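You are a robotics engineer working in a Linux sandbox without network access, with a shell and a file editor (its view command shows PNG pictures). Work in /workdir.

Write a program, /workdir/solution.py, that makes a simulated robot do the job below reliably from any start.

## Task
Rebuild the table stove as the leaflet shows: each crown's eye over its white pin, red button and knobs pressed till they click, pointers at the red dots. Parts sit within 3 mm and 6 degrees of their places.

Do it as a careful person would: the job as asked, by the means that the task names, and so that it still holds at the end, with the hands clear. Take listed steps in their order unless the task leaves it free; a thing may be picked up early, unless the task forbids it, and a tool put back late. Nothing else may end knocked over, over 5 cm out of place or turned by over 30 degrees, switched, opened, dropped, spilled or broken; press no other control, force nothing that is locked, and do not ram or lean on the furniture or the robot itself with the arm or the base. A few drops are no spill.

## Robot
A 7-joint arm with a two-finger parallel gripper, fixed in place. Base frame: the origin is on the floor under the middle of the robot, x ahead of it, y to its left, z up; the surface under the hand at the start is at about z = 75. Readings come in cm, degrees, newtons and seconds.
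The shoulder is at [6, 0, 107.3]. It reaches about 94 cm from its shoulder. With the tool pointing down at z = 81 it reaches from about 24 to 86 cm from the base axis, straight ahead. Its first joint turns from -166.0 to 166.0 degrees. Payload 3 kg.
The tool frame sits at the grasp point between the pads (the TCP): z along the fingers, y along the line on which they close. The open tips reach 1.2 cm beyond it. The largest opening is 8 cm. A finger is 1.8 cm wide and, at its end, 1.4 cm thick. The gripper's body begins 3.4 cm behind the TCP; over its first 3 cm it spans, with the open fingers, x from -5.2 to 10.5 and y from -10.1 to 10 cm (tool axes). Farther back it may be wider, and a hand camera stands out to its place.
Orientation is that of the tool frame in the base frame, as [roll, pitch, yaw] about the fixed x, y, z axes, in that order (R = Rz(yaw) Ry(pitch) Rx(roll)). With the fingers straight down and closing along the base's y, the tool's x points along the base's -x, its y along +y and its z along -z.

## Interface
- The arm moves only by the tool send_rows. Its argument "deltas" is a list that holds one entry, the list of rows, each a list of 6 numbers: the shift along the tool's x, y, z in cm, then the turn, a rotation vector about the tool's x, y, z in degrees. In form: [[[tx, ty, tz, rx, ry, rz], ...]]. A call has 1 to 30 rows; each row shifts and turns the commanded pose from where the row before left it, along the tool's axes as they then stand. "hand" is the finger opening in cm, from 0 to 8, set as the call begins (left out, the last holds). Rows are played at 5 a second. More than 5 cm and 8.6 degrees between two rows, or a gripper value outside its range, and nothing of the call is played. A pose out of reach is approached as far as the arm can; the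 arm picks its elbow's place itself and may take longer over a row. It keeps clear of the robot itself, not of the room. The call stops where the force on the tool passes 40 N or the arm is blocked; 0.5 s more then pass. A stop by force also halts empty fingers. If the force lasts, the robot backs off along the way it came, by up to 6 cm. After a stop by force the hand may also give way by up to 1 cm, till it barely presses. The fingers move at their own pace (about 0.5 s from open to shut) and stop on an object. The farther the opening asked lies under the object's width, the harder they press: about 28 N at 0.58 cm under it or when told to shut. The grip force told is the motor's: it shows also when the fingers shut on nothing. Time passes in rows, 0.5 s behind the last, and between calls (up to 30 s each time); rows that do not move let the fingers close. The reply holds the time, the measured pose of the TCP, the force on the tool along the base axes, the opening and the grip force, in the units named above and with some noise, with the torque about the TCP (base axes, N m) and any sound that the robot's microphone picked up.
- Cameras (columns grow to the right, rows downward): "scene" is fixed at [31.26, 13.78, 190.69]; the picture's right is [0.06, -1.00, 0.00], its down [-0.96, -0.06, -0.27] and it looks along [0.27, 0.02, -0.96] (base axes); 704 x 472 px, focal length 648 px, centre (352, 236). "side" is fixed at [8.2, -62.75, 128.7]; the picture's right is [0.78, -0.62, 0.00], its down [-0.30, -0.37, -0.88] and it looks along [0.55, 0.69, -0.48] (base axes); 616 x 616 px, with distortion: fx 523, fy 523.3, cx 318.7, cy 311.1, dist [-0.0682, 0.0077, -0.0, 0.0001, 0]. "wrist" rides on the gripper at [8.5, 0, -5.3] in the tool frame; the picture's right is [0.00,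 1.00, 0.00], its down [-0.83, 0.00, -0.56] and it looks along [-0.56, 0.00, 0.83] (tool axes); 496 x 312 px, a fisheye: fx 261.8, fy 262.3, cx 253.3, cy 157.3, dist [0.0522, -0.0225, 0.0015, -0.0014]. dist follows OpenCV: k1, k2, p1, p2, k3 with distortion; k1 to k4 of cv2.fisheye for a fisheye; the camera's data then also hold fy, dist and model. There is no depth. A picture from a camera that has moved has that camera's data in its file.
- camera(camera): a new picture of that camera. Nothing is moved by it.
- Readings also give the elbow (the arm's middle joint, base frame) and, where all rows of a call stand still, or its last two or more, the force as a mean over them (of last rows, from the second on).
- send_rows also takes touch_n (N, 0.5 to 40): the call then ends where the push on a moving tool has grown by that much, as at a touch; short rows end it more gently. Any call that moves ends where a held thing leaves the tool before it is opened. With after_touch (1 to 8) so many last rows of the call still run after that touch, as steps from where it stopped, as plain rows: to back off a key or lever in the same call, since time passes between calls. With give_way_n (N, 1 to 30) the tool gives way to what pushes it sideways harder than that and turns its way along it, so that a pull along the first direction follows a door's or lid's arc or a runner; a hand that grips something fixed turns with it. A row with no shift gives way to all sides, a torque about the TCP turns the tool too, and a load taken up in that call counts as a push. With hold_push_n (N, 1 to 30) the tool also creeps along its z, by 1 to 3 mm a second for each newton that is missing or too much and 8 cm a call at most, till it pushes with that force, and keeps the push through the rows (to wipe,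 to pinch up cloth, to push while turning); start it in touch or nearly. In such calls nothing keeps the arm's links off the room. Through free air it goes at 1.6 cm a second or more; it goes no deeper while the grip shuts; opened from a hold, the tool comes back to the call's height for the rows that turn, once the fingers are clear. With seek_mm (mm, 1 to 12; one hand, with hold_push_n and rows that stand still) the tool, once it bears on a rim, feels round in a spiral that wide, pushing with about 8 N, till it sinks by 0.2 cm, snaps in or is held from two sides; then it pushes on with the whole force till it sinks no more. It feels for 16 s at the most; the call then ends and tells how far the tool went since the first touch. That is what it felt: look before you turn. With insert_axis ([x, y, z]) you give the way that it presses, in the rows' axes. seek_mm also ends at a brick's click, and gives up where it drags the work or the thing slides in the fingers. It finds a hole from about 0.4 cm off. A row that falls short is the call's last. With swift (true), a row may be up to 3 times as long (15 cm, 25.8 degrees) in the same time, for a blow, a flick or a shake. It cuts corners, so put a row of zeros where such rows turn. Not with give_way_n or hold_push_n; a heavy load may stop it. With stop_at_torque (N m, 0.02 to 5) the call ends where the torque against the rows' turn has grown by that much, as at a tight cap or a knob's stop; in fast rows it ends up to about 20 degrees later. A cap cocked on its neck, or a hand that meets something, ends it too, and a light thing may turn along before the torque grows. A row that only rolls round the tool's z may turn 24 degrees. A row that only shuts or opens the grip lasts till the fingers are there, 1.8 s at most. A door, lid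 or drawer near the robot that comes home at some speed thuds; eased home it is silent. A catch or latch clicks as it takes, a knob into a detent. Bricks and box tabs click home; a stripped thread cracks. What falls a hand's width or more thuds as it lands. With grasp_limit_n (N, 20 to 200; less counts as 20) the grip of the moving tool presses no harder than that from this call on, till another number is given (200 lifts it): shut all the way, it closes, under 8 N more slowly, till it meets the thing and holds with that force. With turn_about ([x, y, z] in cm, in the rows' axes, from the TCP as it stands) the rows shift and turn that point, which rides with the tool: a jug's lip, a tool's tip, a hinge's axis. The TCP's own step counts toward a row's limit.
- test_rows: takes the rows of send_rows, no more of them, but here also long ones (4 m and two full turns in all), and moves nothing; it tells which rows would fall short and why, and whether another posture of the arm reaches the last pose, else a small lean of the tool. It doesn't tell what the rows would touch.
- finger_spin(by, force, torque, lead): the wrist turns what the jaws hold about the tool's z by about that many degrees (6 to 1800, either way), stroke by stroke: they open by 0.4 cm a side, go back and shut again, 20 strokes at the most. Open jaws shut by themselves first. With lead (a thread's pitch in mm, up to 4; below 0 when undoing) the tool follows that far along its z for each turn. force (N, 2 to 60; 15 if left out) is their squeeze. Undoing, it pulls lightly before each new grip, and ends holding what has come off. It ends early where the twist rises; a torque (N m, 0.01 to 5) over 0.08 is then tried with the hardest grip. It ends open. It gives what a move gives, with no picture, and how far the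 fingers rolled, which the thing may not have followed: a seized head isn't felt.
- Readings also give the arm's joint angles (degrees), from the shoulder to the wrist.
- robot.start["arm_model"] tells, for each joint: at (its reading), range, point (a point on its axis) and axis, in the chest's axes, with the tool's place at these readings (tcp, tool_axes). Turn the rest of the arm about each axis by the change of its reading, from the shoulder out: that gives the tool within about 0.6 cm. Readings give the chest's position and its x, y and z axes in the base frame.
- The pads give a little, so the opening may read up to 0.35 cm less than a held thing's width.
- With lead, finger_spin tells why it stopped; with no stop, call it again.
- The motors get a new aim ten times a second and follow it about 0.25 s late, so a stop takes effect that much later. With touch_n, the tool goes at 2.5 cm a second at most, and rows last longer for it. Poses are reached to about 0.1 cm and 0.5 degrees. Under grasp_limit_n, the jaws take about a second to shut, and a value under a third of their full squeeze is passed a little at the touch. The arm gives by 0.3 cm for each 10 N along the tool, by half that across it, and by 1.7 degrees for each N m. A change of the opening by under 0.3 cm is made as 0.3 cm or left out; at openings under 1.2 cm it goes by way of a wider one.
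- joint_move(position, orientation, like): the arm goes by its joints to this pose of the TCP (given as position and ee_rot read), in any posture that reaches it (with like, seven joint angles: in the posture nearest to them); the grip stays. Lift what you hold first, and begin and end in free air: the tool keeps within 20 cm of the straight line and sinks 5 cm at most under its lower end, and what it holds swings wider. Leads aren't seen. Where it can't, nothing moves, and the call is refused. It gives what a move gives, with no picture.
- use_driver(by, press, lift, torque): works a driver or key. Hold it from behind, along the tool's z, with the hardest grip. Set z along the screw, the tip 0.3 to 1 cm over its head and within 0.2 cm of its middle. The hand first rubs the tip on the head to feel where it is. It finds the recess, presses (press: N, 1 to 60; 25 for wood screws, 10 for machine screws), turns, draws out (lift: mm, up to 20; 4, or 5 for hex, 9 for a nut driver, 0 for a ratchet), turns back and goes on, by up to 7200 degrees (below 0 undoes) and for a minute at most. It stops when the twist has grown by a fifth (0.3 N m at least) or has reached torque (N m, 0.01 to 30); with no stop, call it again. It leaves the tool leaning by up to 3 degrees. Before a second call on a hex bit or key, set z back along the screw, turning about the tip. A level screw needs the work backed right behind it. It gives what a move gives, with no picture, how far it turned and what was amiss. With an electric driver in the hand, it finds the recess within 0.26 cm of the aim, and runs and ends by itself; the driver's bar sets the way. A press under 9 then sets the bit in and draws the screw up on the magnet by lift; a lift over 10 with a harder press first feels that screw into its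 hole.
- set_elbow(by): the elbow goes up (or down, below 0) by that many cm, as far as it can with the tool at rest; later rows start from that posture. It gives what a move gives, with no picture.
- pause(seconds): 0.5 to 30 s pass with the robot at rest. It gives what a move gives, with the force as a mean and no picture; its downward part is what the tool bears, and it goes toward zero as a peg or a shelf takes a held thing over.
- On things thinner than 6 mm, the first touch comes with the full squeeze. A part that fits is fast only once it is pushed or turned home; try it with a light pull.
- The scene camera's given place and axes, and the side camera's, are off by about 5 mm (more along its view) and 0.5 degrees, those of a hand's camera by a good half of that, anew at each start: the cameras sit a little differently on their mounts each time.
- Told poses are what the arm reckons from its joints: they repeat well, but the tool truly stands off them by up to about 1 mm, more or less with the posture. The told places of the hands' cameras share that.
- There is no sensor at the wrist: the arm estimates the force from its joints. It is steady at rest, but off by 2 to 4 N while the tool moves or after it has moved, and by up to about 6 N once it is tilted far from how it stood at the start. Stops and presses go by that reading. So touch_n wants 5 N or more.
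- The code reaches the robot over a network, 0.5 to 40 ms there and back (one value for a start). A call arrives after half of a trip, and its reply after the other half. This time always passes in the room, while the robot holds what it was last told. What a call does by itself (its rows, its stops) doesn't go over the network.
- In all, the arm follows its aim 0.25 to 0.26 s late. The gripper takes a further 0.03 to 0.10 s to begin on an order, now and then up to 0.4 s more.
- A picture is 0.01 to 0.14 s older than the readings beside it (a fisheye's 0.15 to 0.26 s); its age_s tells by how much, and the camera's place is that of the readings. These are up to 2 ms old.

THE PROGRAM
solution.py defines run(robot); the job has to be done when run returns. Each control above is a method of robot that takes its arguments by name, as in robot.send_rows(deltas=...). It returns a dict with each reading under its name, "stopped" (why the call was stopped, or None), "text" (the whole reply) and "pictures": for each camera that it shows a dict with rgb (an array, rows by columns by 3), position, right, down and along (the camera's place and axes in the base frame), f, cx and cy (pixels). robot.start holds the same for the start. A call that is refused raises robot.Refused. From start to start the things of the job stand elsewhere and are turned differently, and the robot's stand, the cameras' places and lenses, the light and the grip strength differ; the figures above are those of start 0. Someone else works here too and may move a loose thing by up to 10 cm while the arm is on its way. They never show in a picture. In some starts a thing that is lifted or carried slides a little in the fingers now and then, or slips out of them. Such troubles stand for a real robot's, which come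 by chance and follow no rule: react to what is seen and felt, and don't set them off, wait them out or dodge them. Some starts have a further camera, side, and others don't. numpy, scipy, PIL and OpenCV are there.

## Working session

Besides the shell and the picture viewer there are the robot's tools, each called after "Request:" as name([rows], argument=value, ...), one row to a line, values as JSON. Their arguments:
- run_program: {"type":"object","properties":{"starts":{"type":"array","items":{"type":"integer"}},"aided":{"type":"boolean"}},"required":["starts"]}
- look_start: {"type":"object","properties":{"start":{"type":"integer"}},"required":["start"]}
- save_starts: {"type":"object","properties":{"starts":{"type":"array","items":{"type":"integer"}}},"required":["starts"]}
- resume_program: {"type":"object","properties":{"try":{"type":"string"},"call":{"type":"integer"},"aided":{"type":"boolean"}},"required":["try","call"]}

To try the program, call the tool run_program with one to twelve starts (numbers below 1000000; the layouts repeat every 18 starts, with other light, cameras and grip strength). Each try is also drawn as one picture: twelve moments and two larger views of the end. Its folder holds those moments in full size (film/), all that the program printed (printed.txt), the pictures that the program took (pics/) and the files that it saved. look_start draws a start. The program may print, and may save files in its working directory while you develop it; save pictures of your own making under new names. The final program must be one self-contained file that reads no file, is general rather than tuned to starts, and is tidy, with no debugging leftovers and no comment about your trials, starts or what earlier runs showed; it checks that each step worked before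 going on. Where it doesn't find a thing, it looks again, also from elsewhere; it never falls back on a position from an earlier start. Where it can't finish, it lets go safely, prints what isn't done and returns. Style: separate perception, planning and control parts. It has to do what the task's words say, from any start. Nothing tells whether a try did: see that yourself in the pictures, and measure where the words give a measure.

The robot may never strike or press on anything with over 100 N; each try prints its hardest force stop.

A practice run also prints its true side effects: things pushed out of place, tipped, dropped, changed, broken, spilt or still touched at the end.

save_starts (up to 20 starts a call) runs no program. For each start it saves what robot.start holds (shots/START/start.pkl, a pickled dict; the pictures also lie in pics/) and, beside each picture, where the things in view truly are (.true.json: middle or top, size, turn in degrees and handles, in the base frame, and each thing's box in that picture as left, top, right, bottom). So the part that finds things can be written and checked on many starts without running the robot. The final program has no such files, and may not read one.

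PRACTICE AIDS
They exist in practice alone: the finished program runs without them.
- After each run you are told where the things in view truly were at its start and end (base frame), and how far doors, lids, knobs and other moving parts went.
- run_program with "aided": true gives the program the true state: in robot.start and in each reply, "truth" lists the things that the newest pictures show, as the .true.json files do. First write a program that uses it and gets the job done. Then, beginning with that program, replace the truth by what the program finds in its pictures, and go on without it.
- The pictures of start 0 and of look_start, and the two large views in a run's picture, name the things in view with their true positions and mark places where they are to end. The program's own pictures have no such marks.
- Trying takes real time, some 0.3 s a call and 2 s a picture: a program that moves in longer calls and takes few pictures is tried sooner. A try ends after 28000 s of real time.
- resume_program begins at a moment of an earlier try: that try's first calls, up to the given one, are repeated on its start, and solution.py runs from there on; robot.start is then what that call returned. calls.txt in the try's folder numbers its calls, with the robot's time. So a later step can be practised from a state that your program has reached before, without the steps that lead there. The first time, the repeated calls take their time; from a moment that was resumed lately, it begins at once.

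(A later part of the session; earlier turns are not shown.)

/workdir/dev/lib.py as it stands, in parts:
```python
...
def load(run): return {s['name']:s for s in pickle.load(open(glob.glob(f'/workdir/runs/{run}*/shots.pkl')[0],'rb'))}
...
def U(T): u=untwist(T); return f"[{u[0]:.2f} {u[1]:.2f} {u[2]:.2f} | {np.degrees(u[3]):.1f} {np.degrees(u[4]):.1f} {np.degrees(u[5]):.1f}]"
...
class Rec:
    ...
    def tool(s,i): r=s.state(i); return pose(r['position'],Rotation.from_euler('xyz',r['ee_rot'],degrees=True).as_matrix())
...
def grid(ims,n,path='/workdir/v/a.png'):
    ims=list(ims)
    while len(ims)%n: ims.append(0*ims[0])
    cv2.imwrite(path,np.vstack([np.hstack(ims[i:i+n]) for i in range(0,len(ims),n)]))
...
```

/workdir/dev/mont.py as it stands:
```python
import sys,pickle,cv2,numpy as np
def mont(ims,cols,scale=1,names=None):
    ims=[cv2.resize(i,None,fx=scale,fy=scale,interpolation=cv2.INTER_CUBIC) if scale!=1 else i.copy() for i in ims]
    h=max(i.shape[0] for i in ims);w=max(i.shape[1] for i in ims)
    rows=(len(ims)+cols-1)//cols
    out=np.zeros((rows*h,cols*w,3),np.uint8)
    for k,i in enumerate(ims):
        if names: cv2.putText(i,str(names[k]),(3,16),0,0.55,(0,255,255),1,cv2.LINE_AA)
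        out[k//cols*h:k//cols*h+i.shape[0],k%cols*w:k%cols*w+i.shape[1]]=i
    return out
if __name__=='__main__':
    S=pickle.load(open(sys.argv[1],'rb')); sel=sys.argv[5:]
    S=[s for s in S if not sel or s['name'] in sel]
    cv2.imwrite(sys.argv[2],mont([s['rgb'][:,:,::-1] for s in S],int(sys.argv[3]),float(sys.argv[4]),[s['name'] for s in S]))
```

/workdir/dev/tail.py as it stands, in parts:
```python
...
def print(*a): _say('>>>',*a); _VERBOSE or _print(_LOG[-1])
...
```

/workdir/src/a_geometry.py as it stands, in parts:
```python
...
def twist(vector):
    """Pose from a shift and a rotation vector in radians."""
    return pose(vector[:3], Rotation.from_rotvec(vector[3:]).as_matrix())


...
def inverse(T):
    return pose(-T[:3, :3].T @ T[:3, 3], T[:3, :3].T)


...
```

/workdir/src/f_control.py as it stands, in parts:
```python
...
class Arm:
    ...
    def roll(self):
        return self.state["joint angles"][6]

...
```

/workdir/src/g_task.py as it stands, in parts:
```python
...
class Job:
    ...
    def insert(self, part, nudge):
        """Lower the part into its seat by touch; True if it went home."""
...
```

```bash
cd /workdir && grep -n ">>>" -B6 -A22 runs/023_start9/log.txt | cut -c1-200; for s in 6 9 10 11 12; do grep -h "False\|NONE" runs/023_start$s/log.txt | cut -c1-150 | sed "s/^/$s /"; done
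```

```text
38-#101 t159   fit in find_near score 0.70 change [-0.02 0.00 0.01 | -0.1 -0.3 -0.1]
39-#101 t159 examine large crown at [76.8 44.6 77.2] -> True (76.88 44.57 76.21 yaw -114.6 lean 0.3)
40-#101 t159 plan_grasp large crown cost 0.6 [0.21 -0.25 2.30 | 18.1 -8.5 129.0] head 15 lean 16 reach 70.5 bend 43 roll 22
41-#105 t166   turn in approach score 0.78 marks 0.16 change [0.00 0.00 0.02 | -0.1 -0.4 -0.5]
42-#113 t176   turn in find_in_hand score 0.63 marks 0.31 change [-0.02 0.03 -0.01 | 0.1 -0.1 166.3]
43-#113 t176 find_in_hand score 0.63 change [-0.71 0.06 0.16 | 45.3 1.1 159.1] width 5.49
44:#113 t176 >>> The large crown: it can't be seated as it is held.
45-#114 t177 plan_set_down (45.05 53.54 75.00 yaw -165.0 lean 0.0) head 160 lean 16 reach 60.0 bend 46 roll -125
46-#129 t202   fit in track_board score 0.86 change [-0.04 0.21 -0.00 | -0.0 0.0 -0.0]
47-#129 t202   identify 2 views score 0.59 marks 0.42 (45.05 53.43 74.98 yaw 29.9 lean 0.7)
48-#129 t202   fit in find_near score 0.57 change [0.02 0.00 -0.02 | 0.0 0.1 -0.1]
49-#129 t202 examine large crown at [45.  53.5 76. ] -> True (45.06 53.44 74.98 yaw 29.8 lean 0.1)
50-#138 t219   fit in track_stove score 0.76 change [-0.02 0.03 -0.02 | 0.0 0.0 -0.0]
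51-#138 t219   turn in sits_well score 0.73 marks 1.00 change [0.00 -0.09 -0.06 | -0.0 0.2 -0.1]
52-#138 t219 sits_well right drip ring True 3v [0.00 -0.09 -0.06 | -0.0 0.2 -0.1] sight 0.85
53-#138 t219   turn in sits_well score 0.69 marks 1.00 change [-0.14 0.03 -0.06 | -0.1 0.1 -0.1]
54-#138 t219 sits_well left drip ring True 3v [-0.14 0.03 -0.06 | -0.1 0.1 -0.1] sight 0.85
55-#138 t219 inspect ==== ['large crown', 'small crown', 'large lid', 'small lid', 'left pan support', 'right pan support', 'left knob', 'right knob', 'red button']
56-#138 t219 plan_grasp large crown cost 0.0 [0.04 -0.08 2.35 | 2.3 3.6 -65.0] head -35 lean 4 reach 58.2 bend 37 roll 83
57-#142 t225   turn in approach score 0.68 marks 0.69 change [0.05 -0.00 0.04 | 0.6 0.1 0.3]
58-#150 t235   turn in find_in_hand score 0.74 marks 0.71 change [-0.00 0.00 0.00 | -0.0 0.1 -0.0]
59-#150 t235 find_in_hand score 0.74 change [-0.09 -0.01 -0.04 | -0.4 0.2 0.0] width 5.54
60-#155 t245   turn in find_in_hand score 0.64 marks 0.62 change [0.00 0.00 0.00 | -0.0 0.0 0.0]
61-#155 t245 find_in_hand score 0.64 change [-0.01 -0.05 0.01 | -0.1 0.1 -0.0] width 5.54
62-#155 t245   fit in track_stove score 0.67 change [0.03 0.01 0.04 | -0.0 -0.1 0.1]
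63-#159 t248   turn in find_in_hand score 0.63 marks 0.59 change [-0.00 -0.00 -0.00 | -0.0 0.1 -0.0]
64-#159 t248 find_in_hand score 0.63 change [-0.03 0.01 0.02 | -0.4 0.0 -0.3] width 5.54
65-#159 t248   fit in track_stove score 0.66 change [-0.03 0.00 -0.01 | -0.0 -0.0 -0.0]
66-#163 t254    ! stopped in row 14: the force on the tool changed by as much  None [64.92, 29.71, 84.67] [0.4, -2.9, 0.2] 5.54 
--
150-#322 t471   fit in find_near score 0.77 change [0.00 -0.00 0.09 | 0.1 0.2 -0.0]
151-#322 t471 examine right pan support at [ 71.  -16.   78.3] -> True (70.91 -15.90 76.29 yaw 11.8 lean 0.2)
152-#322 t471 plan_grasp right pan support cost 0.0 [4.63 4.63 3.95 | 0.0 0.0 45.0] head 57 lean 0 reach 60.9 bend 43 roll -65
153-#326 t476   turn in approach score 0.74 marks 0.50 change [-0.03 -0.00 -0.01 | 0.0 -0.3 -0.1]
154-#334 t487 find_in_hand score 0.73 change [-0.07 0.01 -0.06 | 0.2 0.3 -0.2] width 0.68
155-#335 t490    ! stopped in row 5: the held thing left the tool; the commande None [73.04, -4.74, 87.38] [-0.7, 0.2, 1.6] 0.0 
156:#335 t490 >>> The right pan support: the arm was stopped (stopped in row 5: the held thing left the tool; the commanded pose is now the measured one).
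157:#335 t490 >>> Letting go: it slipped out of the fingers.
158-#344 t501   fit in track_board score 0.84 change [0.04 -0.02 -0.00 | 0.0 0.0 0.0]
159-#344 t501   identify 2 views score 0.20 marks 0.11 (69.72 -9.35 75.05 yaw -3.3 lean 11.9)
160-#344 t501   fit in find_near score 0.08 change [0.08 0.09 -0.37 | 0.2 -0.0 1.3]
161-#344 t501   identify 2 views score 0.82 marks 0.69 (70.51 -10.90 76.28 yaw 86.1 lean 0.1)
162-#344 t501 examine right pan support at [67.  -7.5 78.2] -> True (70.51 -10.90 76.28 yaw 86.1 lean 0.1)
163-#353 t518   fit in track_stove score 0.78 change [-0.00 -0.03 0.00 | -0.2 -0.0 -0.0]
164-#353 t518   turn in sits_well score 0.63 marks 0.47 change [0.08 -0.01 0.06 | -0.1 0.0 0.1]
165-#353 t518 sits_well left pan support True 3v [0.08 -0.01 0.06 | -0.1 0.0 0.1] sight 0.97
166-#353 t518   turn in sits_well score 0.60 marks 1.00 change [-0.07 -0.11 0.07 | 1.0 1.3 0.0]
167-#353 t518 sits_well small lid True 3v [-0.07 -0.11 0.07 | 1.0 1.3 0.0] sight 1.00
168-#353 t518   turn in sits_well score 0.63 marks 1.00 change [-0.02 -0.02 0.04 | -0.9 0.0 0.0]
169-#353 t518 sits_well large lid True 3v [-0.02 -0.02 0.04 | -0.9 0.0 0.0] sight 1.00
170-#353 t518   turn in sits_well score 0.48 marks 0.45 change [-0.02 -0.07 0.37 | -0.8 -0.1 -0.9]
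171-#353 t518 sits_well small crown True 3v [-0.02 -0.07 0.37 | -0.8 -0.1 -0.9] sight 0.63
172-#353 t518   turn in sits_well score 0.55 marks 0.37 change [-0.00 -0.04 0.30 | -1.2 0.1 2.1]
173-#353 t518 sits_well large crown True 3v [-0.00 -0.04 0.30 | -1.2 0.1 2.1] sight 0.50
174-#353 t518   turn in sits_well score 0.72 marks 1.00 change [0.01 -0.10 -0.08 | -0.3 0.2 -0.1]
175-#353 t518 sits_well right drip ring True 3v [0.01 -0.10 -0.08 | -0.3 0.2 -0.1] sight 0.81
176-#353 t518   turn in sits_well score 0.70 marks 1.00 change [-0.13 0.03 -0.06 | -0.1 -0.0 -0.0]
177-#353 t518 sits_well left drip ring True 3v [-0.13 0.03 -0.06 | -0.1 -0.0 -0.0] sight 0.73
178-#353 t518 inspect ==== ['right pan support', 'left knob', 'right knob', 'red button']
179-#353 t518 plan_grasp right pan support cost 0.0 [4.63 4.63 3.95 | 0.0 0.0 45.0] head 131 lean 0 reach 52.1 bend 32 roll -136
--
275-#539 t763 sits_well large crown True 3v [0.05 -0.08 0.22 | -3.6 -2.3 -0.0] sight 0.52
276-#539 t763   turn in sits_well score 0.71 marks 1.00 change [-0.00 -0.09 -0.08 | 0.2 -0.1 0.0]
277-#539 t763 sits_well right drip ring True 3v [-0.00 -0.09 -0.08 | 0.2 -0.1 0.0] sight 0.78
278-#539 t763   turn in sits_well score 0.71 marks 1.00 change [-0.15 0.01 -0.06 | 0.0 0.1 -0.0]
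279-#539 t763 sits_well left drip ring True 3v [-0.15 0.01 -0.06 | 0.0 0.1 -0.0] sight 0.72
280-#539 t763 inspect ==== []
281:#540 t775 >>> The stove is rebuilt.
282-#540 t775 cpu 76
6 #200 t280 sits_well large lid False 1v [0.13 0.06 0.17 | -0.5 -1.8 -0.0] sight 1.00
6 #244 t333 sits_well small lid False 1v [0.08 0.03 0.09 | 3.0 -4.0 -0.0] sight 0.74
6 #290 t395 sits_well left pan support False 1v [0.06 -0.03 -0.19 | 0.1 0.2 -0.6] sight 0.64
9 #303 t446 insert left pan support False left [-0.04 0.03 -0.30 | -0.7 0.4 -0.0] head -51 lean 15 reach 62.5 bend 59 roll 61 j7 64.9
9 #386 t571 sits_well right pan support False 1v [0.15 0.09 -0.27 | 0.6 -0.7 -0.5] sight 0.66
10 #104 t158 plan_grasp large crown NONE
10 #123 t195 advance ==== large crown False
10 #159 t242 sits_well large crown False 1v [-0.16 0.18 -0.22 | 1.0 -0.0 -0.4] sight 1.00
10 #306 t445 sits_well left pan support False 1v [0.02 0.11 -0.29 | -0.8 -0.6 -0.4] sight 0.80
10 #350 t510 sits_well right pan support False 1v [-0.02 0.04 -0.28 | 1.0 0.5 0.2] sight 0.64
10 #440 t622 insert right knob False left [-0.06 0.01 -1.26 | -0.1 -0.0 0.1] head 0 lean 3 reach 43.1 bend 27 roll 8 j7 3.6
10 #450 t632 insert right knob False left [-0.04 0.02 -1.22 | -0.0 -0.3 0.1] head 0 lean 3 reach 42.9 bend 27 roll 8 j7 3.9
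10 #459 t641 insert right knob False left [-0.11 -0.02 -1.32 | 0.1 0.0 0.1] head 0 lean 3 reach 43.2 bend 28 roll 9 j7 4.2
11 #131 t202 sits_well large crown False 1v [0.08 0.05 -0.17 | 0.9 -1.6 0.5] sight 0.97
11 #174 t258 sits_well small crown False 1v [-0.14 -0.09 -0.24 | -0.4 0.3 2.1] sight 0.93
11 #219 t315 sits_well large lid False 1v [-0.14 0.20 0.04 | 1.6 0.7 0.0] sight 1.00
11 #337 t478 sits_well right pan support False 1v [-0.01 0.00 -0.31 | 0.3 1.0 0.3] sight 0.73
12 #278 t397 sits_well small lid False 1v [0.21 0.23 -0.29 | -2.8 -2.3 -0.0] sight 0.61
12 #323 t464 sits_well left pan support False 1v [0.06 0.11 -0.24 | -0.0 -0.7 -0.4] sight 0.71
12 #368 t526 sits_well right pan support False 1v [0.06 -0.09 -0.22 | 0.4 -0.3 0.2] sight 0.64
12 #457 t637 insert right knob False left [0.02 -0.03 -1.21 | 0.1 0.0 0.1] head 90 lean 1 reach 39.9 bend 27 roll -75 j7 -89.3
12 #512 t703 insert red button False left [0.20 -0.02 -0.88 | 0.1 0.5 -0.0] head 1 lean 16 reach 48.9 bend 50 roll 15 j7 6.6
12 #522 t713 insert red button False left [0.27 0.03 -0.88 | 0.0 0.0 -0.1] head 1 lean 16 reach 48.9 bend 50 roll 15 j7 6.5
12 #532 t723 insert red button False left [0.23 0.05 -1.00 | 0.2 0.0 0.1] head 1 lean 16 reach 49.2 bend 51 roll 15 j7 7.0
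```

```bash
cd /workdir && export OMP_NUM_THREADS=1 OPENBLAS_NUM_THREADS=1; cat > dev/r3.py <<'E'
import sys,glob; sys.path.insert(0,'dev')
import pickle,numpy as np
import matplotlib; matplotlib.use('Agg'); import matplotlib.pyplot as plt
runs=sys.argv[1:]
f,ax=plt.subplots(len(runs),1,figsize=(14,2.2*len(runs)))
for a,r in zip(np.atleast_1d(ax),runs):
    log=pickle.load(open(f'runs/{r}/rec.pkl','rb'))
    I=[i for i,l in enumerate(log) if 'joint angles' in l[2]]
    J=np.array([log[i][2]['joint angles'] for i in I])
    for k in (0,1,2,4): a.plot(I,J[:,k],label=f'j{k+1}')
    a.set_title(r,fontsize=8); a.grid()
a.legend(); plt.tight_layout(); plt.savefig('v/a.png',dpi=80)
E
python dev/r3.py 023_start4 023_start6 023_start9 023_start10 023_start11 023_start12 2>&1 | tail -3
```

```text
    import matplotlib; matplotlib.use('Agg'); import matplotlib.pyplot as plt
    ^^^^^^^^^^^^^^^^^
ModuleNotFoundError: No module named 'matplotlib'
```

```bash
cd /workdir && export OMP_NUM_THREADS=1 OPENBLAS_NUM_THREADS=1; cat > dev/r3.py <<'E'
import sys,glob; sys.path.insert(0,'dev')
import pickle,numpy as np,cv2
ims=[]
for r in sys.argv[1:]:
    log=pickle.load(open(f'runs/{r}/rec.pkl','rb'))
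    I=[i for i,l in enumerate(log) if 'joint angles' in l[2]]
    J=np.array([log[i][2]['joint angles'] for i in I])
    im=np.full((190,1200,3),255,np.uint8)
    for v in (-90,0,90): cv2.line(im,(0,95-v//2),(1200,95-v//2),(200,200,200))
    for x in range(0,600,50): cv2.line(im,(2*x,0),(2*x,190),(230,230,230))
    for k,c in ((0,(0,0,255)),(1,(0,160,0)),(2,(255,0,0)),(4,(150,150,150))):
        cv2.polylines(im,[np.c_[2*np.array(I),95-J[:,k]/2].astype(np.int32)],False,c,1,cv2.LINE_AA)
    cv2.putText(im,r+' j1 red j2 green j3 blue j5 grey',(5,15),0,0.45,(0,0,0)); ims.append(im)
cv2.imwrite('v/a.png',np.vstack(ims))
E
python dev/r3.py 023_start4 023_start6 023_start9 023_start10 023_start11 023_start12 2>&1 | tail -3
```

```text
(no output)
```

View /workdir/v/a.png

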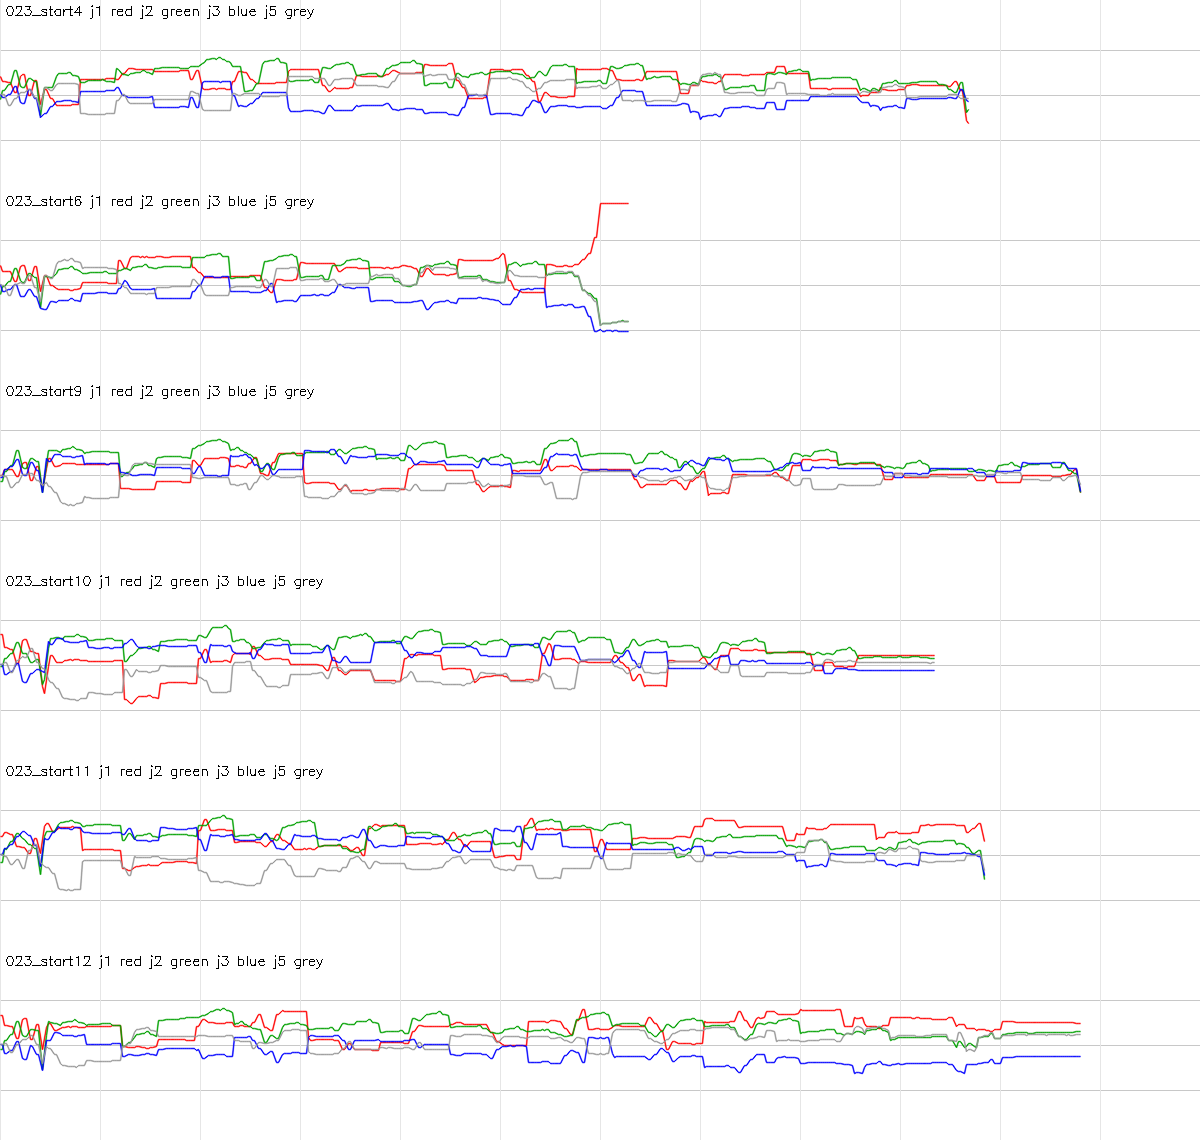

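```bash
cd /workdir && sed -n '/examine right knob/,$p' runs/023_start10/log.txt | cut -c1-170; echo; sed -n '/examine right knob/,$p' runs/023_start12/log.txt | cut -c1-170
cat > solution.py <<'E'
import numpy as np
def run(robot):
    def show(t,r): print(t,r['clock'],r['position'],r['ee_rot'],r['joint angles'],r['elbow'],[l for l in r['text'].split('\n') if 'elbow' in l or 'reach' in l or 'stop' in l])
    r=robot.start; show('start',r)
    for k in range(2):
        try: r=robot.set_elbow(by=30); show('elbow',r)
        except robot.Refused as e: print('refused',e)
    r=robot.send_rows(deltas=[[[0,0,-3,0,0,0]]*3]); show('up',r)
    b=np.degrees(np.arctan2(r['position'][1],r['position'][0]-6))
    try: r=robot.joint_move(position=[6+40*np.cos(np.radians(b)),40*np.sin(np.radians(b)),112.],orientation=[180,0,180+b],like=[float(b),-30,0,145,0,70,0]); show('jm',r); print(r['text'])
    except robot.Refused as e: print('refused',e)
E
```

```text
#415 t591 examine right knob at [ 64.3 -12.1  76.6] -> True (64.38 -11.97 76.23 yaw -47.0 lean 0.1)
#415 t591 plan_grasp right knob cost 0.0 [0.00 0.00 2.75 | 0.0 0.0 90.0] head 43 lean 0 reach 51.4 bend 30 roll -55
#420 t597   turn in approach score 0.68 marks 0.53 change [-0.00 0.00 0.02 | 0.1 -0.1 -0.2]
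#428 t607   turn in find_in_hand score 0.72 marks 0.62 change [0.00 0.00 -0.01 | -0.2 -0.1 -0.1]
#428 t607 find_in_hand score 0.72 change [0.12 -0.03 -0.11 | -0.2 -2.4 0.1] width 1.22
#431 t612   turn in find_in_hand score 0.71 marks 0.64 change [0.00 0.00 0.00 | 0.0 0.0 0.0]
#431 t612 find_in_hand score 0.71 change [-0.02 0.04 0.07 | -0.1 -0.2 -0.6] width 1.19
#431 t612   fit in track_stove score 0.77 change [0.02 0.05 -0.00 | -0.0 -0.0 -0.0]
#435 t615   turn in find_in_hand score 0.69 marks 0.67 change [-0.00 -0.00 0.00 | -0.0 0.0 0.0]
#435 t615 find_in_hand score 0.69 change [-0.03 -0.01 -0.01 | 0.2 -0.1 0.1] width 1.19
#435 t615   fit in track_stove score 0.76 change [-0.02 -0.02 0.00 | -0.0 0.0 -0.0]
#439 t620    ! stopped in row 8: the force on the tool changed by as much a None [58.35, 7.24, 85.86] [0.0, -0.6, 0.5] 1.19 
#440 t622    ! stopped in row 5: the force on the tool changed by as much a None [58.32, 7.23, 85.82] [-0.3, -0.4, 1.1] 1.19 
#440 t622 insert right knob False left [-0.06 0.01 -1.26 | -0.1 -0.0 0.1] head 0 lean 3 reach 43.1 bend 27 roll 8 j7 3.6
#445 t625   turn in find_in_hand score 0.70 marks 0.66 change [0.00 0.00 -0.00 | 0.0 -0.0 -0.0]
#445 t625 find_in_hand score 0.70 change [0.01 -0.02 -0.02 | 0.0 -0.1 0.1] width 1.19
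#445 t625   fit in track_stove score 0.77 change [-0.03 -0.01 0.01 | 0.0 -0.0 0.0]
#449 t630    ! stopped in row 7: the force on the tool changed by as much a None [58.32, 7.25, 85.84] [-0.5, 0.1, 1.3] 1.19 
#450 t632    ! stopped in row 5: the force on the tool changed by as much a None [58.28, 7.24, 85.8] [-0.5, 0.2, 1.2] 1.19 
#450 t632 insert right knob False left [-0.04 0.02 -1.22 | -0.0 -0.3 0.1] head 0 lean 3 reach 42.9 bend 27 roll 8 j7 3.9
#455 t635   turn in find_in_hand score 0.69 marks 0.66 change [-0.00 0.00 -0.00 | 0.0 0.0 0.0]
#455 t635 find_in_hand score 0.69 change [0.02 0.02 0.00 | 0.1 0.1 -0.0] width 1.19
#455 t635   fit in track_stove score 0.76 change [0.02 0.02 -0.02 | -0.0 0.0 -0.0]
#458 t640    ! stopped in row 8: the force on the tool changed by as much a None [58.35, 7.21, 85.88] [-1.4, 0.1, 2.1] 1.19 
#459 t641    ! stopped in row 4: the force on the tool changed by as much a None [58.35, 7.21, 85.88] [-0.7, 0.3, 0.7] 1.19 
#459 t641 insert right knob False left [-0.11 -0.02 -1.32 | 0.1 0.0 0.1] head 0 lean 3 reach 43.2 bend 28 roll 9 j7 4.2
#464 t645   turn in find_in_hand score 0.43 marks 0.56 change [0.02 0.45 -0.41 | -1.0 -0.1 0.1]
#464 t645 find_in_hand score 0.43 change [0.51 0.02 -0.60 | -0.1 -1.0 0.1] width 1.19
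#464 t645   fit in track_stove score 0.75 change [-0.00 -0.02 0.00 | 0.0 0.0 0.0]
#468 t648 cpu 52

#430 t605 examine right knob at [60.5 -2.6 76.6] -> True (60.49 -2.60 76.24 yaw -120.4 lean 0.1)
#430 t605 plan_grasp right knob cost 2.0 [0.00 0.00 2.75 | 0.0 0.0 180.0] head 60 lean 0 reach 46.4 bend 25 roll -62
#435 t612   turn in approach score 0.90 marks 0.88 change [-0.01 -0.01 -0.04 | -0.0 -0.1 0.3]
#443 t622   turn in find_in_hand score 0.84 marks 0.84 change [0.00 -0.00 0.00 | -0.0 0.0 -0.0]
#443 t622 find_in_hand score 0.84 change [0.06 -0.02 0.09 | 0.3 -1.1 -0.1] width 3.33
#448 t627   turn in find_in_hand score 0.83 marks 0.78 change [0.00 0.00 0.00 | 0.0 0.0 -0.0]
#448 t627 find_in_hand score 0.83 change [-0.06 -0.01 0.03 | 0.1 1.1 0.1] width 3.33
#448 t627   fit in track_stove score 0.76 change [0.02 -0.07 0.03 | 0.1 0.0 0.0]
#452 t631   turn in find_in_hand score 0.80 marks 0.77 change [-0.00 -0.00 -0.00 | -0.0 -0.0 0.1]
#452 t631 find_in_hand score 0.80 change [-0.00 0.02 -0.03 | 0.1 0.3 0.1] width 3.33
#452 t631   fit in track_stove score 0.79 change [0.01 0.01 -0.02 | 0.0 0.1 0.0]
#456 t636    ! stopped in row 8: the force on the tool changed by as much a None [53.46, 12.17, 85.61] [-0.3, -0.2, 0.4] 3.33 
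#457 t637    ! stopped in row 3: the force on the tool changed by as much a None [53.43, 12.18, 85.57] [-0.4, 0.1, 0.6] 3.33 
#457 t637 insert right knob False left [0.02 -0.03 -1.21 | 0.1 0.0 0.1] head 90 lean 1 reach 39.9 bend 27 roll -75 j7 -89.3
#462 t641   turn in find_in_hand score 0.81 marks 0.77 change [0.00 0.00 0.00 | 0.0 0.0 -0.0]
#462 t641 find_in_hand score 0.81 change [-0.01 -0.02 0.02 | -0.1 -0.2 0.2] width 3.33
#462 t641   fit in track_stove score 0.79 change [0.01 -0.01 0.00 | -0.0 -0.0 0.0]
#465 t645    ! stopped in row 8: the force on the tool changed by as much a None [53.43, 12.19, 85.52] [0.6, 0.5, -1.0] 3.33 
#466 t648    ! stopped in row 13: the force on the tool changed by as much  None [53.44, 12.2, 84.5] [0.4, 0.7, 1.3] 3.33 
#471 t653    ! None snap [53.4, 12.19, 84.39] [-8.3, 1.1, 19.2] 3.33 
#472 t654 insert right knob True left [-0.01 0.02 -0.05 | 0.0 0.1 -0.1] head 90 lean 1 reach 40.0 bend 26 roll -75 j7 -90.8
#477 t660   fit in track_stove score 0.78 change [-0.03 0.02 0.00 | 0.0 -0.0 -0.1]
#477 t660   turn in sits_well score 0.88 marks 0.86 change [0.02 -0.01 0.03 | 0.0 -0.2 -0.0]
#477 t660 sits_well right knob True 1v [0.02 -0.01 0.03 | 0.0 -0.2 -0.0] sight 1.00
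#477 t660 advance ==== right knob True
#486 t671   fit in track_board score 0.69 change [-0.03 0.00 0.00 | 0.0 0.0 -0.1]
#486 t671   identify 2 views score 0.71 marks 1.00 (43.67 -6.10 75.04 yaw 0.0 lean 1.2)
#486 t671   fit in find_near score 0.71 change [0.01 -0.02 0.04 | 0.0 0.0 0.0]
#486 t671   identify 2 views score 0.70 marks 1.00 (43.67 -6.12 75.05 yaw -0.1 lean 0.7)
#486 t671 examine red button at [43.7 -6.1 75.9] -> True (43.68 -6.12 75.04 yaw 128.5 lean 0.0)
#486 t671 plan_grasp red button cost 0.2 [0.25 0.00 1.77 | 0.0 12.0 0.0] head -1 lean 12 reach 35.1 bend 24 roll -4
#491 t678   turn in approach score 0.83 marks 1.00 change [-0.01 0.01 -0.05 | 0.0 -0.1 0.0]
#499 t688 find_in_hand score 0.94 change [-0.15 0.02 0.08 | -0.4 0.2 -0.1] width 1.7
#503 t694 find_in_hand score 0.97 change [-0.04 0.00 0.06 | -0.1 1.1 -0.0] width 1.7
#503 t694   fit in track_stove score 0.81 change [0.06 0.01 0.02 | 0.2 -0.1 0.0]
#507 t697 find_in_hand score 0.90 change [-0.06 -0.01 -0.01 | -0.1 2.0 -0.3] width 1.7
#507 t697   fit in track_stove score 0.83 change [-0.01 0.00 -0.02 | 0.1 0.0 0.0]
#511 t702    ! stopped in row 6: the force on the tool changed by as much a None [53.9, 20.93, 84.24] [-0.8, 0.3, 0.5] 1.7 
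#512 t703    ! stopped in row 5: the force on the tool changed by as much a None [53.89, 20.96, 84.22] [-0.6, 0.3, 0.6] 1.7 
#512 t703 insert red button False left [0.20 -0.02 -0.88 | 0.1 0.5 -0.0] head 1 lean 16 reach 48.9 bend 50 roll 15 j7 6.6
#517 t707 find_in_hand score 0.90 change [-0.09 0.02 -0.01 | -0.2 0.7 0.1] width 1.7
#517 t707   fit in track_stove score 0.85 change [0.02 -0.05 -0.02 | 0.1 -0.0 0.0]
#521 t712    ! stopped in row 7: the force on the tool changed by as much a None [53.88, 21.01, 84.21] [-1.1, 0.0, 1.0] 1.7 
#522 t713    ! stopped in row 5: the force on the tool changed by as much a None [53.88, 21.01, 84.21] [-1.0, 0.2, 0.8] 1.7 
#522 t713 insert red button False left [0.27 0.03 -0.88 | 0.0 0.0 -0.1] head 1 lean 16 reach 48.9 bend 50 roll 15 j7 6.5
#527 t717 find_in_hand score 0.88 change [-0.00 -0.02 0.02 | 0.3 0.4 -0.2] width 1.7
#527 t717   fit in track_stove score 0.84 change [-0.02 0.03 0.02 | 0.1 0.0 -0.0]
#531 t722    ! stopped in row 7: the force on the tool changed by as much a None [54.0, 21.03, 84.33] [0.3, 0.5, 1.6] 1.7 
#532 t723    ! stopped in row 4: the force on the tool changed by as much a None [53.98, 21.03, 84.31] [0.2, 0.7, 0.7] 1.7 
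#532 t723 insert red button False left [0.23 0.05 -1.00 | 0.2 0.0 0.1] head 1 lean 16 reach 49.2 bend 51 roll 15 j7 7.0
#537 t727 find_in_hand score 0.30 change [-0.06 -0.00 -0.39 | -0.0 5.6 0.1] width 1.7
#537 t727   fit in track_stove score 0.83 change [0.02 0.02 -0.03 | -0.0 0.0 0.0]
#541 t730 cpu 58
```

Request:
resume_program(try="023_start6", call=289)

```text
start 6: the program ran to its end; ended at 400 s after 4 calls; force stops 0; side effects: none; picture: runs/024_start6/film.png
truly, at the start (base frame, cm): cream table stove middle [57.5, 10.8, 80.0], turned 92.0 degrees; steel drip ring middle [56.5, 46.0, 76.9], turned -90.0 degrees; large brass crown middle [77.4, 34.4, 77.2], turned -115.0 degrees; large black burner lid middle [68.2, 34.6, 76.9], turned -90.0 degrees; round pan support middle [73.5, 46.2, 78.5], turned -100.0 degrees; steel drip ring middle [54.1, -29.1, 76.9], turned -57.0 degrees; small brass crown middle [78.5, -15.1, 77.2], turned -2.0 degrees; small black burner lid middle [68.2, -12.6, 76.9], turned -90.0 degrees; round pan support middle [74.5, -28.9, 78.0], turned 169.0 degrees; black stove knob middle [60.5, 34.6, 77.4], turned -60.0 degrees; black stove knob middle [60.6, -14.9, 77.4], turned -31.0 degrees; red spark button middle [44.0, -15.2, 75.9], turned 120.0 degrees; grey stove board middle [65.7, 11.0, 75.6], turned -90.0 degrees
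truly, at the end (base frame, cm): cream table stove middle [57.5, 10.8, 80.0], turned 92.0 degrees; steel drip ring middle [54.7, 19.5, 82.4], turned 173.0 degrees; large brass crown middle [54.8, 1.9, 83.2], turned 90.0 degrees; large black burner lid middle [55.3, 2.0, 84.3], turned 150.0 degrees; round pan support middle [73.5, 46.2, 78.5], turned -100.0 degrees; steel drip ring middle [55.3, 1.9, 82.4], turned 2.0 degrees; small brass crown middle [54.3, 19.4, 83.2], turned 92.0 degrees; small black burner lid middle [54.9, 19.5, 84.3], turned -28.0 degrees; round pan support middle [55.3, 2.0, 84.0], turned 2.0 degrees; black stove knob middle [60.5, 34.6, 77.4], turned -60.0 degrees; black stove knob middle [60.6, -14.9, 77.4], turned -31.0 degrees; red spark button middle [44.0, -15.2, 75.9], turned 120.0 degrees; grey stove board middle [65.7, 11.0, 75.6], turned -90.0 degrees
start 395.4 [59.92, -2.45, 91.25] [179.8, -1.1, 135.9] [41.1, 16.8, -44.0, 128.0, 18.9, 42.1, 28.0] [20.89, 5.39, 135.79] ['elbow: [20.89, 5.39, 135.79]']
elbow 396.5 [59.95, -2.43, 91.25] [179.8, -1.1, 135.9] [28.0, 14.1, -30.8, 128.2, 12.4, 41.0, 32.6] [20.9, 3.08, 136.19] ['elbow: [20.9, 3.08, 136.19]', 'out of reach, approached as far as the arm can: row 1']
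elbow 397.3 [59.95, -2.42, 91.25] [179.8, -1.1, 135.9] [28.1, 14.1, -30.9, 128.2, 12.4, 41.0, 32.5] [20.9, 3.08, 136.19] ['elbow: [20.9, 3.08, 136.19]', 'out of reach, approached as far as the arm can: row 1']
up 398.4 [59.99, -2.58, 100.29] [179.7, -0.9, 135.9] [29.3, 4.2, -32.6, 124.7, 3.9, 52.4, 38.4] [16.17, 0.59, 138.3] ['elbow: [16.17, 0.59, 138.3]']
jm 400.1 [45.93, -1.92, 112.01] [179.9, 0.1, 177.4] [-6.6, -28.1, 3.4, 139.5, 1.8, 68.5, -1.7] [-1.5, 1.4, 138.99] ['elbow: [-1.5, 1.4, 138.99]']
clock: 400.1
position: [45.93, -1.92, 112.01]
ee_rot: [179.9, 0.1, 177.4]
force: [1.9, -0.2, -0.3]
ft_torque: [-0.03, 0.41, 0.2]
grip_width: 7.98
finger_force: 0.1
joint angles: [-6.6, -28.1, 3.4, 139.5, 1.8, 68.5, -1.7]
elbow: [-1.5, 1.4, 138.99]
chest position: [0.0, -0.01, 107.29]
chest axes: [[1.0, 0.0, 0.0], [0.0, 1.0, 0.0001], [0.0, -0.0001, 1.0]]
```

Request:
resume_program(try="023_start6", call=300)

```text
start 6: the program ran to its end; ended at 418 s after 4 calls; force stops 0; side effects: none; picture: runs/025_start6/film.png
truly, at the start (base frame, cm): cream table stove middle [57.5, 10.8, 80.0], turned 92.0 degrees; steel drip ring middle [56.5, 46.0, 76.9], turned -90.0 degrees; large brass crown middle [77.4, 34.4, 77.2], turned -115.0 degrees; large black burner lid middle [68.2, 34.6, 76.9], turned -90.0 degrees; round pan support middle [73.5, 46.2, 78.5], turned -100.0 degrees; steel drip ring middle [54.1, -29.1, 76.9], turned -57.0 degrees; small brass crown middle [78.5, -15.1, 77.2], turned -2.0 degrees; small black burner lid middle [68.2, -12.6, 76.9], turned -90.0 degrees; round pan support middle [74.5, -28.9, 78.0], turned 169.0 degrees; black stove knob middle [60.5, 34.6, 77.4], turned -60.0 degrees; black stove knob middle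 [60.6, -14.9, 77.4], turned -31.0 degrees; red spark button middle [44.0, -15.2, 75.9], turned 120.0 degrees; grey stove board middle [65.7, 11.0, 75.6], turned -90.0 degrees
truly, at the end (base frame, cm): cream table stove middle [57.5, 10.8, 80.0], turned 92.0 degrees; steel drip ring middle [54.7, 19.5, 82.4], turned 173.0 degrees; large brass crown middle [54.8, 1.9, 83.2], turned 90.0 degrees; large black burner lid middle [55.3, 2.0, 84.3], turned 150.0 degrees; round pan support middle [73.5, 46.2, 78.5], turned -100.0 degrees; steel drip ring middle [55.3, 1.9, 82.4], turned 2.0 degrees; small brass crown middle [54.3, 19.4, 83.2], turned 92.0 degrees; small black burner lid middle [54.9, 19.5, 84.3], turned -28.0 degrees; round pan support middle [55.3, 2.0, 84.0], turned 2.0 degrees; black stove knob middle [60.5, 34.6, 77.4], turned -60.0 degrees; black stove knob middle [60.6, -14.9, 77.4], turned -31.0 degrees; red spark button middle [44.0, -15.2, 75.9], turned 120.0 degrees
start 410.8 [68.46, 36.31, 94.29] [180.0, 0.1, -120.8] [163.7, -80.9, -89.9, 76.8, -81.2, 92.0, 1.5] [38.32, -0.8, 112.3] ['elbow: [38.32, -0.8, 112.3]', 'out of reach, approached as far as the arm can: row 11 (row 11: joint 1 at its end (1 is at the shoulder); short by 0.3 cm and 1.0 degrees)']
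elbow 411.7 [68.44, 36.24, 94.27] [-179.9, -0.1, -120.5] [163.7, -79.6, -91.4, 76.9, -79.7, 91.1, 1.0] [38.2, -0.81, 112.8] ['elbow: [38.2, -0.81, 112.8]', 'out of reach, approached as far as the arm can: row 1']
elbow 412.5 [68.43, 36.24, 94.27] [-179.9, -0.1, -120.5] [163.7, -79.6, -91.4, 76.9, -79.7, 91.1, 1.0] [38.2, -0.81, 112.8] ['elbow: [38.2, -0.81, 112.8]', 'out of reach, approached as far as the arm can: row 1']
up 413.2 [68.42, 36.15, 95.37] [-179.9, -0.1, -120.5] [163.7, -77.8, -92.0, 76.7, -77.8, 91.0, 0.7] [37.97, -0.81, 113.7] ['elbow: [37.97, -0.81, 113.7]', 'out of reach, approached as far as the arm can: row 1 (row 1: joint 1 at its end (1 is at the shoulder); short by 1.9 cm and 0.0 degrees)']
jm 417.7 [40.59, 20.03, 111.96] [180.0, 0.3, -149.6] [28.6, -28.2, 1.3, 139.8, 0.7, 68.2, -0.9] [-0.8, -3.5, 138.99] ['elbow: [-0.8, -3.5, 138.99]']
clock: 417.7
position: [40.59, 20.03, 111.96]
ee_rot: [180.0, 0.3, -149.6]
force: [-0.3, -0.9, 1.4]
ft_torque: [0.01, 0.09, 0.2]
grip_width: 7.98
finger_force: 0.1
joint angles: [28.6, -28.2, 1.3, 139.8, 0.7, 68.2, -0.9]
elbow: [-0.8, -3.5, 138.99]
chest position: [0.01, -0.0, 107.29]
chest axes: [[1.0, 0.0, 0.0], [0.0, 1.0, 0.0], [0.0, 0.0, 1.0]]
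```

```bash
cd /workdir && export OMP_NUM_THREADS=1 OPENBLAS_NUM_THREADS=1; cat > dev/r4.py <<'E'
import sys; sys.path.insert(0,'dev')
from lib import *
r=Rec(sys.argv[1])
for i in range(int(sys.argv[2]),int(sys.argv[3])+1):
    n,k,o=r.log[i]
    if n!='send_rows': print(i,n); continue
    T=r.tool(i-1)
    for row in k['deltas'][0]: T=T@twist(np.r_[row[:3],np.radians(row[3:])])
    print(i,len(k['deltas'][0]),{a:b for a,b in k.items() if a!='deltas'},'aim',np.round(T[:3,3],2),'got',o['position'],o['ee_rot'],'err',U(inverse(T)@r.tool(i)),'F',o['force'],'stop' if o['stopped'] else '')
E
python dev/r4.py 023_start12 500 523; python dev/r4.py 023_start10 429 450
```

```text
500 1 {} aim [43.93 -6.17 81.67] got [43.95, -6.21, 81.69] [179.8, -12.0, 178.6] err [-0.02 -0.04 -0.03 | 0.0 0.0 0.0] F [0.1, 1.1, -1.3] 
501 16 {} aim [53.76 21.03 86.9 ] got [53.84, 21.01, 86.84] [179.3, -12.2, 179.9] err [-0.09 -0.02 0.04 | -0.1 0.0 0.5] F [1.1, -0.2, 1.3] 
502 3 {} aim [53.84 21.01 86.84] got [53.83, 20.99, 86.86] [179.3, -12.1, 180.0] err [0.01 -0.02 -0.02 | 0.0 -0.1 -0.1] F [1.1, -0.1, 1.5] 
503 camera
504 2 {} aim [53.79 20.99 85.05] got [53.83, 20.98, 85.05] [179.5, -12.8, -179.7] err [-0.04 -0.01 -0.01 | 0.1 -0.3 0.1] F [-0.1, 1.0, 2.2] 
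505 1 {} aim [53.79 20.99 85.05] got [53.74, 21.0, 85.06] [179.3, -13.2, -179.1] err [0.05 0.02 0.00 | 0.1 0.1 -0.5] F [0.3, 0.8, 1.6] 
506 3 {} aim [53.74 21.   85.06] got [53.74, 21.0, 85.06] [179.3, -13.2, -179.1] err [0.00 0.00 0.00 | 0.0 0.0 0.0] F [0.2, 0.8, 1.6] 
507 camera
508 1 {} aim [53.85 20.99 84.62] got [53.87, 21.09, 84.67] [179.0, -14.8, -179.6] err [-0.01 0.10 -0.05 | -0.3 -0.2 0.3] F [-0.9, 0.7, 1.5] 
509 1 {} aim [53.85 20.99 84.62] got [53.9, 20.89, 84.66] [179.3, -15.5, -179.1] err [-0.04 -0.10 -0.05 | 0.2 0.5 -0.1] F [-1.0, 1.1, 0.0] 
510 3 {} aim [53.9  20.89 84.66] got [53.89, 20.88, 84.67] [179.3, -15.5, -179.1] err [0.01 -0.01 -0.01 | 0.0 0.0 0.0] F [-1.1, 1.1, 0.1] 
511 16 {'touch_n': 6.0} aim [53.9  20.89 83.12] got [53.9, 20.93, 84.24] [179.3, -15.5, -179.2] err [0.30 0.06 -1.08 | -0.0 -0.0 0.1] F [-0.8, 0.3, 0.5] stop
512 12 {'touch_n': 7.0} aim [53.91 20.93 83.12] got [53.89, 20.96, 84.22] [179.3, -15.5, -179.2] err [0.31 0.04 -1.05 | 0.0 0.0 0.0] F [-0.6, 0.3, 0.6] stop
513 3 {'touch_n': 12.0} aim [53.88 20.96 85.22] got [53.85, 20.97, 85.22] [179.3, -15.5, -179.1] err [0.03 0.01 0.01 | 0.0 0.0 -0.1] F [-0.5, -0.1, -0.9] 
514 1 {} aim [53.85 20.99 85.02] got [53.88, 20.93, 85.0] [179.1, -14.8, -179.1] err [-0.04 -0.06 0.01 | -0.0 -0.2 -0.2] F [-0.6, -1.0, 0.1] 
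515 1 {} aim [53.85 20.99 85.02] got [53.89, 20.92, 85.01] [179.1, -14.8, -179.1] err [-0.04 -0.07 -0.00 | -0.0 -0.2 -0.2] F [-0.5, -0.9, 0.0] 
516 3 {} aim [53.89 20.92 85.01] got [53.8, 20.99, 85.0] [179.1, -14.8, -179.1] err [0.08 0.07 0.03 | 0.0 0.0 0.0] F [-0.1, -0.6, 0.0] 
517 camera
518 1 {} aim [53.89 20.99 84.59] got [53.97, 20.91, 84.63] [178.9, -15.7, -179.7] err [-0.06 -0.08 -0.06 | -0.2 0.0 0.3] F [0.7, 0.2, 0.2] 
519 1 {} aim [53.89 20.99 84.59] got [53.84, 21.12, 84.52] [179.0, -15.7, -179.1] err [0.03 0.13 0.08 | 0.1 0.0 -0.2] F [0.0, 0.0, 0.7] 
520 3 {} aim [53.84 21.12 84.52] got [53.88, 21.07, 84.6] [179.0, -15.7, -179.2] err [-0.02 -0.05 -0.09 | -0.0 -0.0 0.1] F [0.1, 0.4, 0.6] 
521 16 {'touch_n': 6.0} aim [53.89 21.08 83.09] got [53.88, 21.01, 84.21] [179.0, -15.7, -179.2] err [0.31 -0.05 -1.08 | 0.0 0.0 0.0] F [-1.1, 0.0, 1.0] stop
522 12 {'touch_n': 7.0} aim [53.89 21.01 83.09] got [53.88, 21.01, 84.21] [179.0, -15.7, -179.2] err [0.31 0.02 -1.08 | 0.0 0.0 0.0] F [-1.0, 0.2, 0.8] stop
523 3 {'touch_n': 12.0} aim [53.87 21.01 85.21] got [53.88, 21.02, 85.19] [179.0, -15.7, -179.1] err [-0.01 0.01 0.02 | 0.0 0.0 -0.1] F [-0.9, 0.3, -1.4] 
429 13 {} aim [58.22  7.19 88.54] got [58.16, 7.08, 88.56] [179.7, 2.7, 180.0] err [0.06 -0.11 -0.03 | -0.1 -0.3 -0.2] F [-1.8, -1.5, 0.7] 
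430 3 {} aim [58.16  7.08 88.56] got [58.22, 7.15, 88.51] [179.7, 2.6, -179.9] err [-0.06 0.07 0.05 | -0.0 0.1 -0.1] F [-1.7, -1.1, 0.7] 
431 camera
432 2 {} aim [58.3   7.22 86.64] got [58.28, 7.24, 86.72] [179.7, 2.7, -179.9] err [0.02 0.02 -0.08 | -0.1 -0.1 0.3] F [-0.4, 0.0, 0.3] 
433 1 {} aim [58.3   7.22 86.64] got [58.29, 7.21, 86.61] [179.7, 2.6, -179.9] err [0.01 -0.01 0.03 | -0.1 -0.0 0.3] F [-1.1, -0.3, 0.8] 
434 3 {} aim [58.29  7.21 86.61] got [58.29, 7.21, 86.62] [179.7, 2.6, -179.9] err [-0.00 0.00 -0.01 | 0.0 0.0 0.0] F [-0.7, -0.5, 0.8] 
435 camera
436 1 {} aim [58.31  7.22 86.25] got [58.27, 7.21, 86.25] [-179.8, 2.5, -179.4] err [0.04 -0.01 0.00 | 0.3 0.1 -0.4] F [-0.5, -0.4, 1.1] 
437 1 {} aim [58.31  7.22 86.25] got [58.37, 7.2, 86.25] [-179.8, 2.5, -179.9] err [-0.06 -0.02 0.01 | 0.3 0.1 0.1] F [-0.5, -0.4, 0.4] 
438 3 {} aim [58.37  7.2  86.25] got [58.36, 7.19, 86.26] [-179.8, 2.5, -179.9] err [0.01 -0.01 -0.01 | 0.0 0.0 0.0] F [-0.7, -0.3, 0.5] 
439 20 {'touch_n': 6.0} aim [58.36  7.19 84.35] got [58.35, 7.24, 85.86] [179.7, 2.6, -179.9] err [-0.06 0.05 -1.50 | -0.5 -0.1 -0.0] F [0.0, -0.6, 0.5] stop
440 16 {'touch_n': 7.0} aim [58.35  7.24 84.35] got [58.32, 7.23, 85.82] [179.8, 2.6, -179.9] err [-0.04 -0.00 -1.47 | 0.1 -0.0 -0.0] F [-0.3, -0.4, 1.1] stop
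441 3 {'touch_n': 12.0} aim [58.32  7.23 86.82] got [58.39, 7.23, 86.84] [179.8, 2.6, -179.9] err [-0.07 -0.00 -0.02 | 0.0 0.0 0.0] F [-0.1, -0.1, -1.9] 
442 1 {} aim [58.31  7.22 86.65] got [58.28, 7.27, 86.6] [179.8, 2.5, -179.9] err [0.04 0.05 0.05 | -0.1 0.1 0.1] F [0.4, 0.1, -1.1] 
443 1 {} aim [58.31  7.22 86.65] got [58.36, 7.18, 86.66] [-179.8, 2.5, -179.9] err [-0.05 -0.04 -0.00 | 0.3 0.1 0.1] F [0.4, -0.3, -0.9] 
444 3 {} aim [58.36  7.18 86.66] got [58.36, 7.18, 86.66] [-179.8, 2.5, -179.9] err [0.00 0.00 0.00 | 0.0 0.0 0.0] F [0.5, 0.2, -0.9] 
445 camera
446 1 {} aim [58.29  7.23 86.28] got [58.23, 7.19, 86.32] [179.8, 2.5, -179.4] err [0.06 -0.04 -0.04 | -0.2 0.2 -0.4] F [0.7, 0.2, -0.1] 
447 1 {} aim [58.29  7.23 86.28] got [58.34, 7.28, 86.25] [179.9, 3.0, -179.9] err [-0.04 0.05 0.03 | -0.0 -0.3 0.1] F [-0.3, -0.2, -0.1] 
448 3 {} aim [58.34  7.28 86.25] got [58.35, 7.29, 86.26] [179.9, 3.0, -179.9] err [-0.01 0.01 -0.01 | 0.0 0.0 0.0] F [-0.5, -0.1, 0.1] 
449 19 {'touch_n': 6.0} aim [58.35  7.29 84.38] got [58.32, 7.25, 85.84] [179.9, 3.0, -179.9] err [-0.05 -0.04 -1.46 | 0.0 0.0 0.0] F [-0.5, 0.1, 1.3] stop
450 15 {'touch_n': 7.0} aim [58.32  7.25 84.38] got [58.28, 7.24, 85.8] [179.9, 3.0, -179.9] err [-0.04 -0.01 -1.42 | 0.0 0.0 0.0] F [-0.5, 0.2, 1.2] stop
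```

```bash
cd /workdir && cat > solution.py <<'E'
import numpy as np
from scipy.spatial.transform import Rotation
def run(robot):
    def show(t,r): print(t,r['clock'],r['position'],r['ee_rot'],r['force'],r['grip_width'],r.get('heard'),r['stopped'],[l for l in r['text'].split('\n') if ':' not in l[:18]][:-1])
    def tr():
        for t in robot.camera(camera='wrist').get('truth',[]):
            if any(w in t['name'] for w in ('knob','button','table stove')): print('   ',t['name'],t.get('centre'),t.get('turn'),t.get('yaw'))
    r=robot.start; show('start',r); tr()
    R=Rotation.from_euler('xyz',r['ee_rot'],degrees=True).as_matrix()
    ax=(R.T@[0,0,-1]).tolist()
    r=robot.send_rows(deltas=[[[0]*6]*3],hold_push_n=10,seek_mm=3,insert_axis=ax); show('seek',r); print(r['text']); tr()
E
```

```text
(no output)
```

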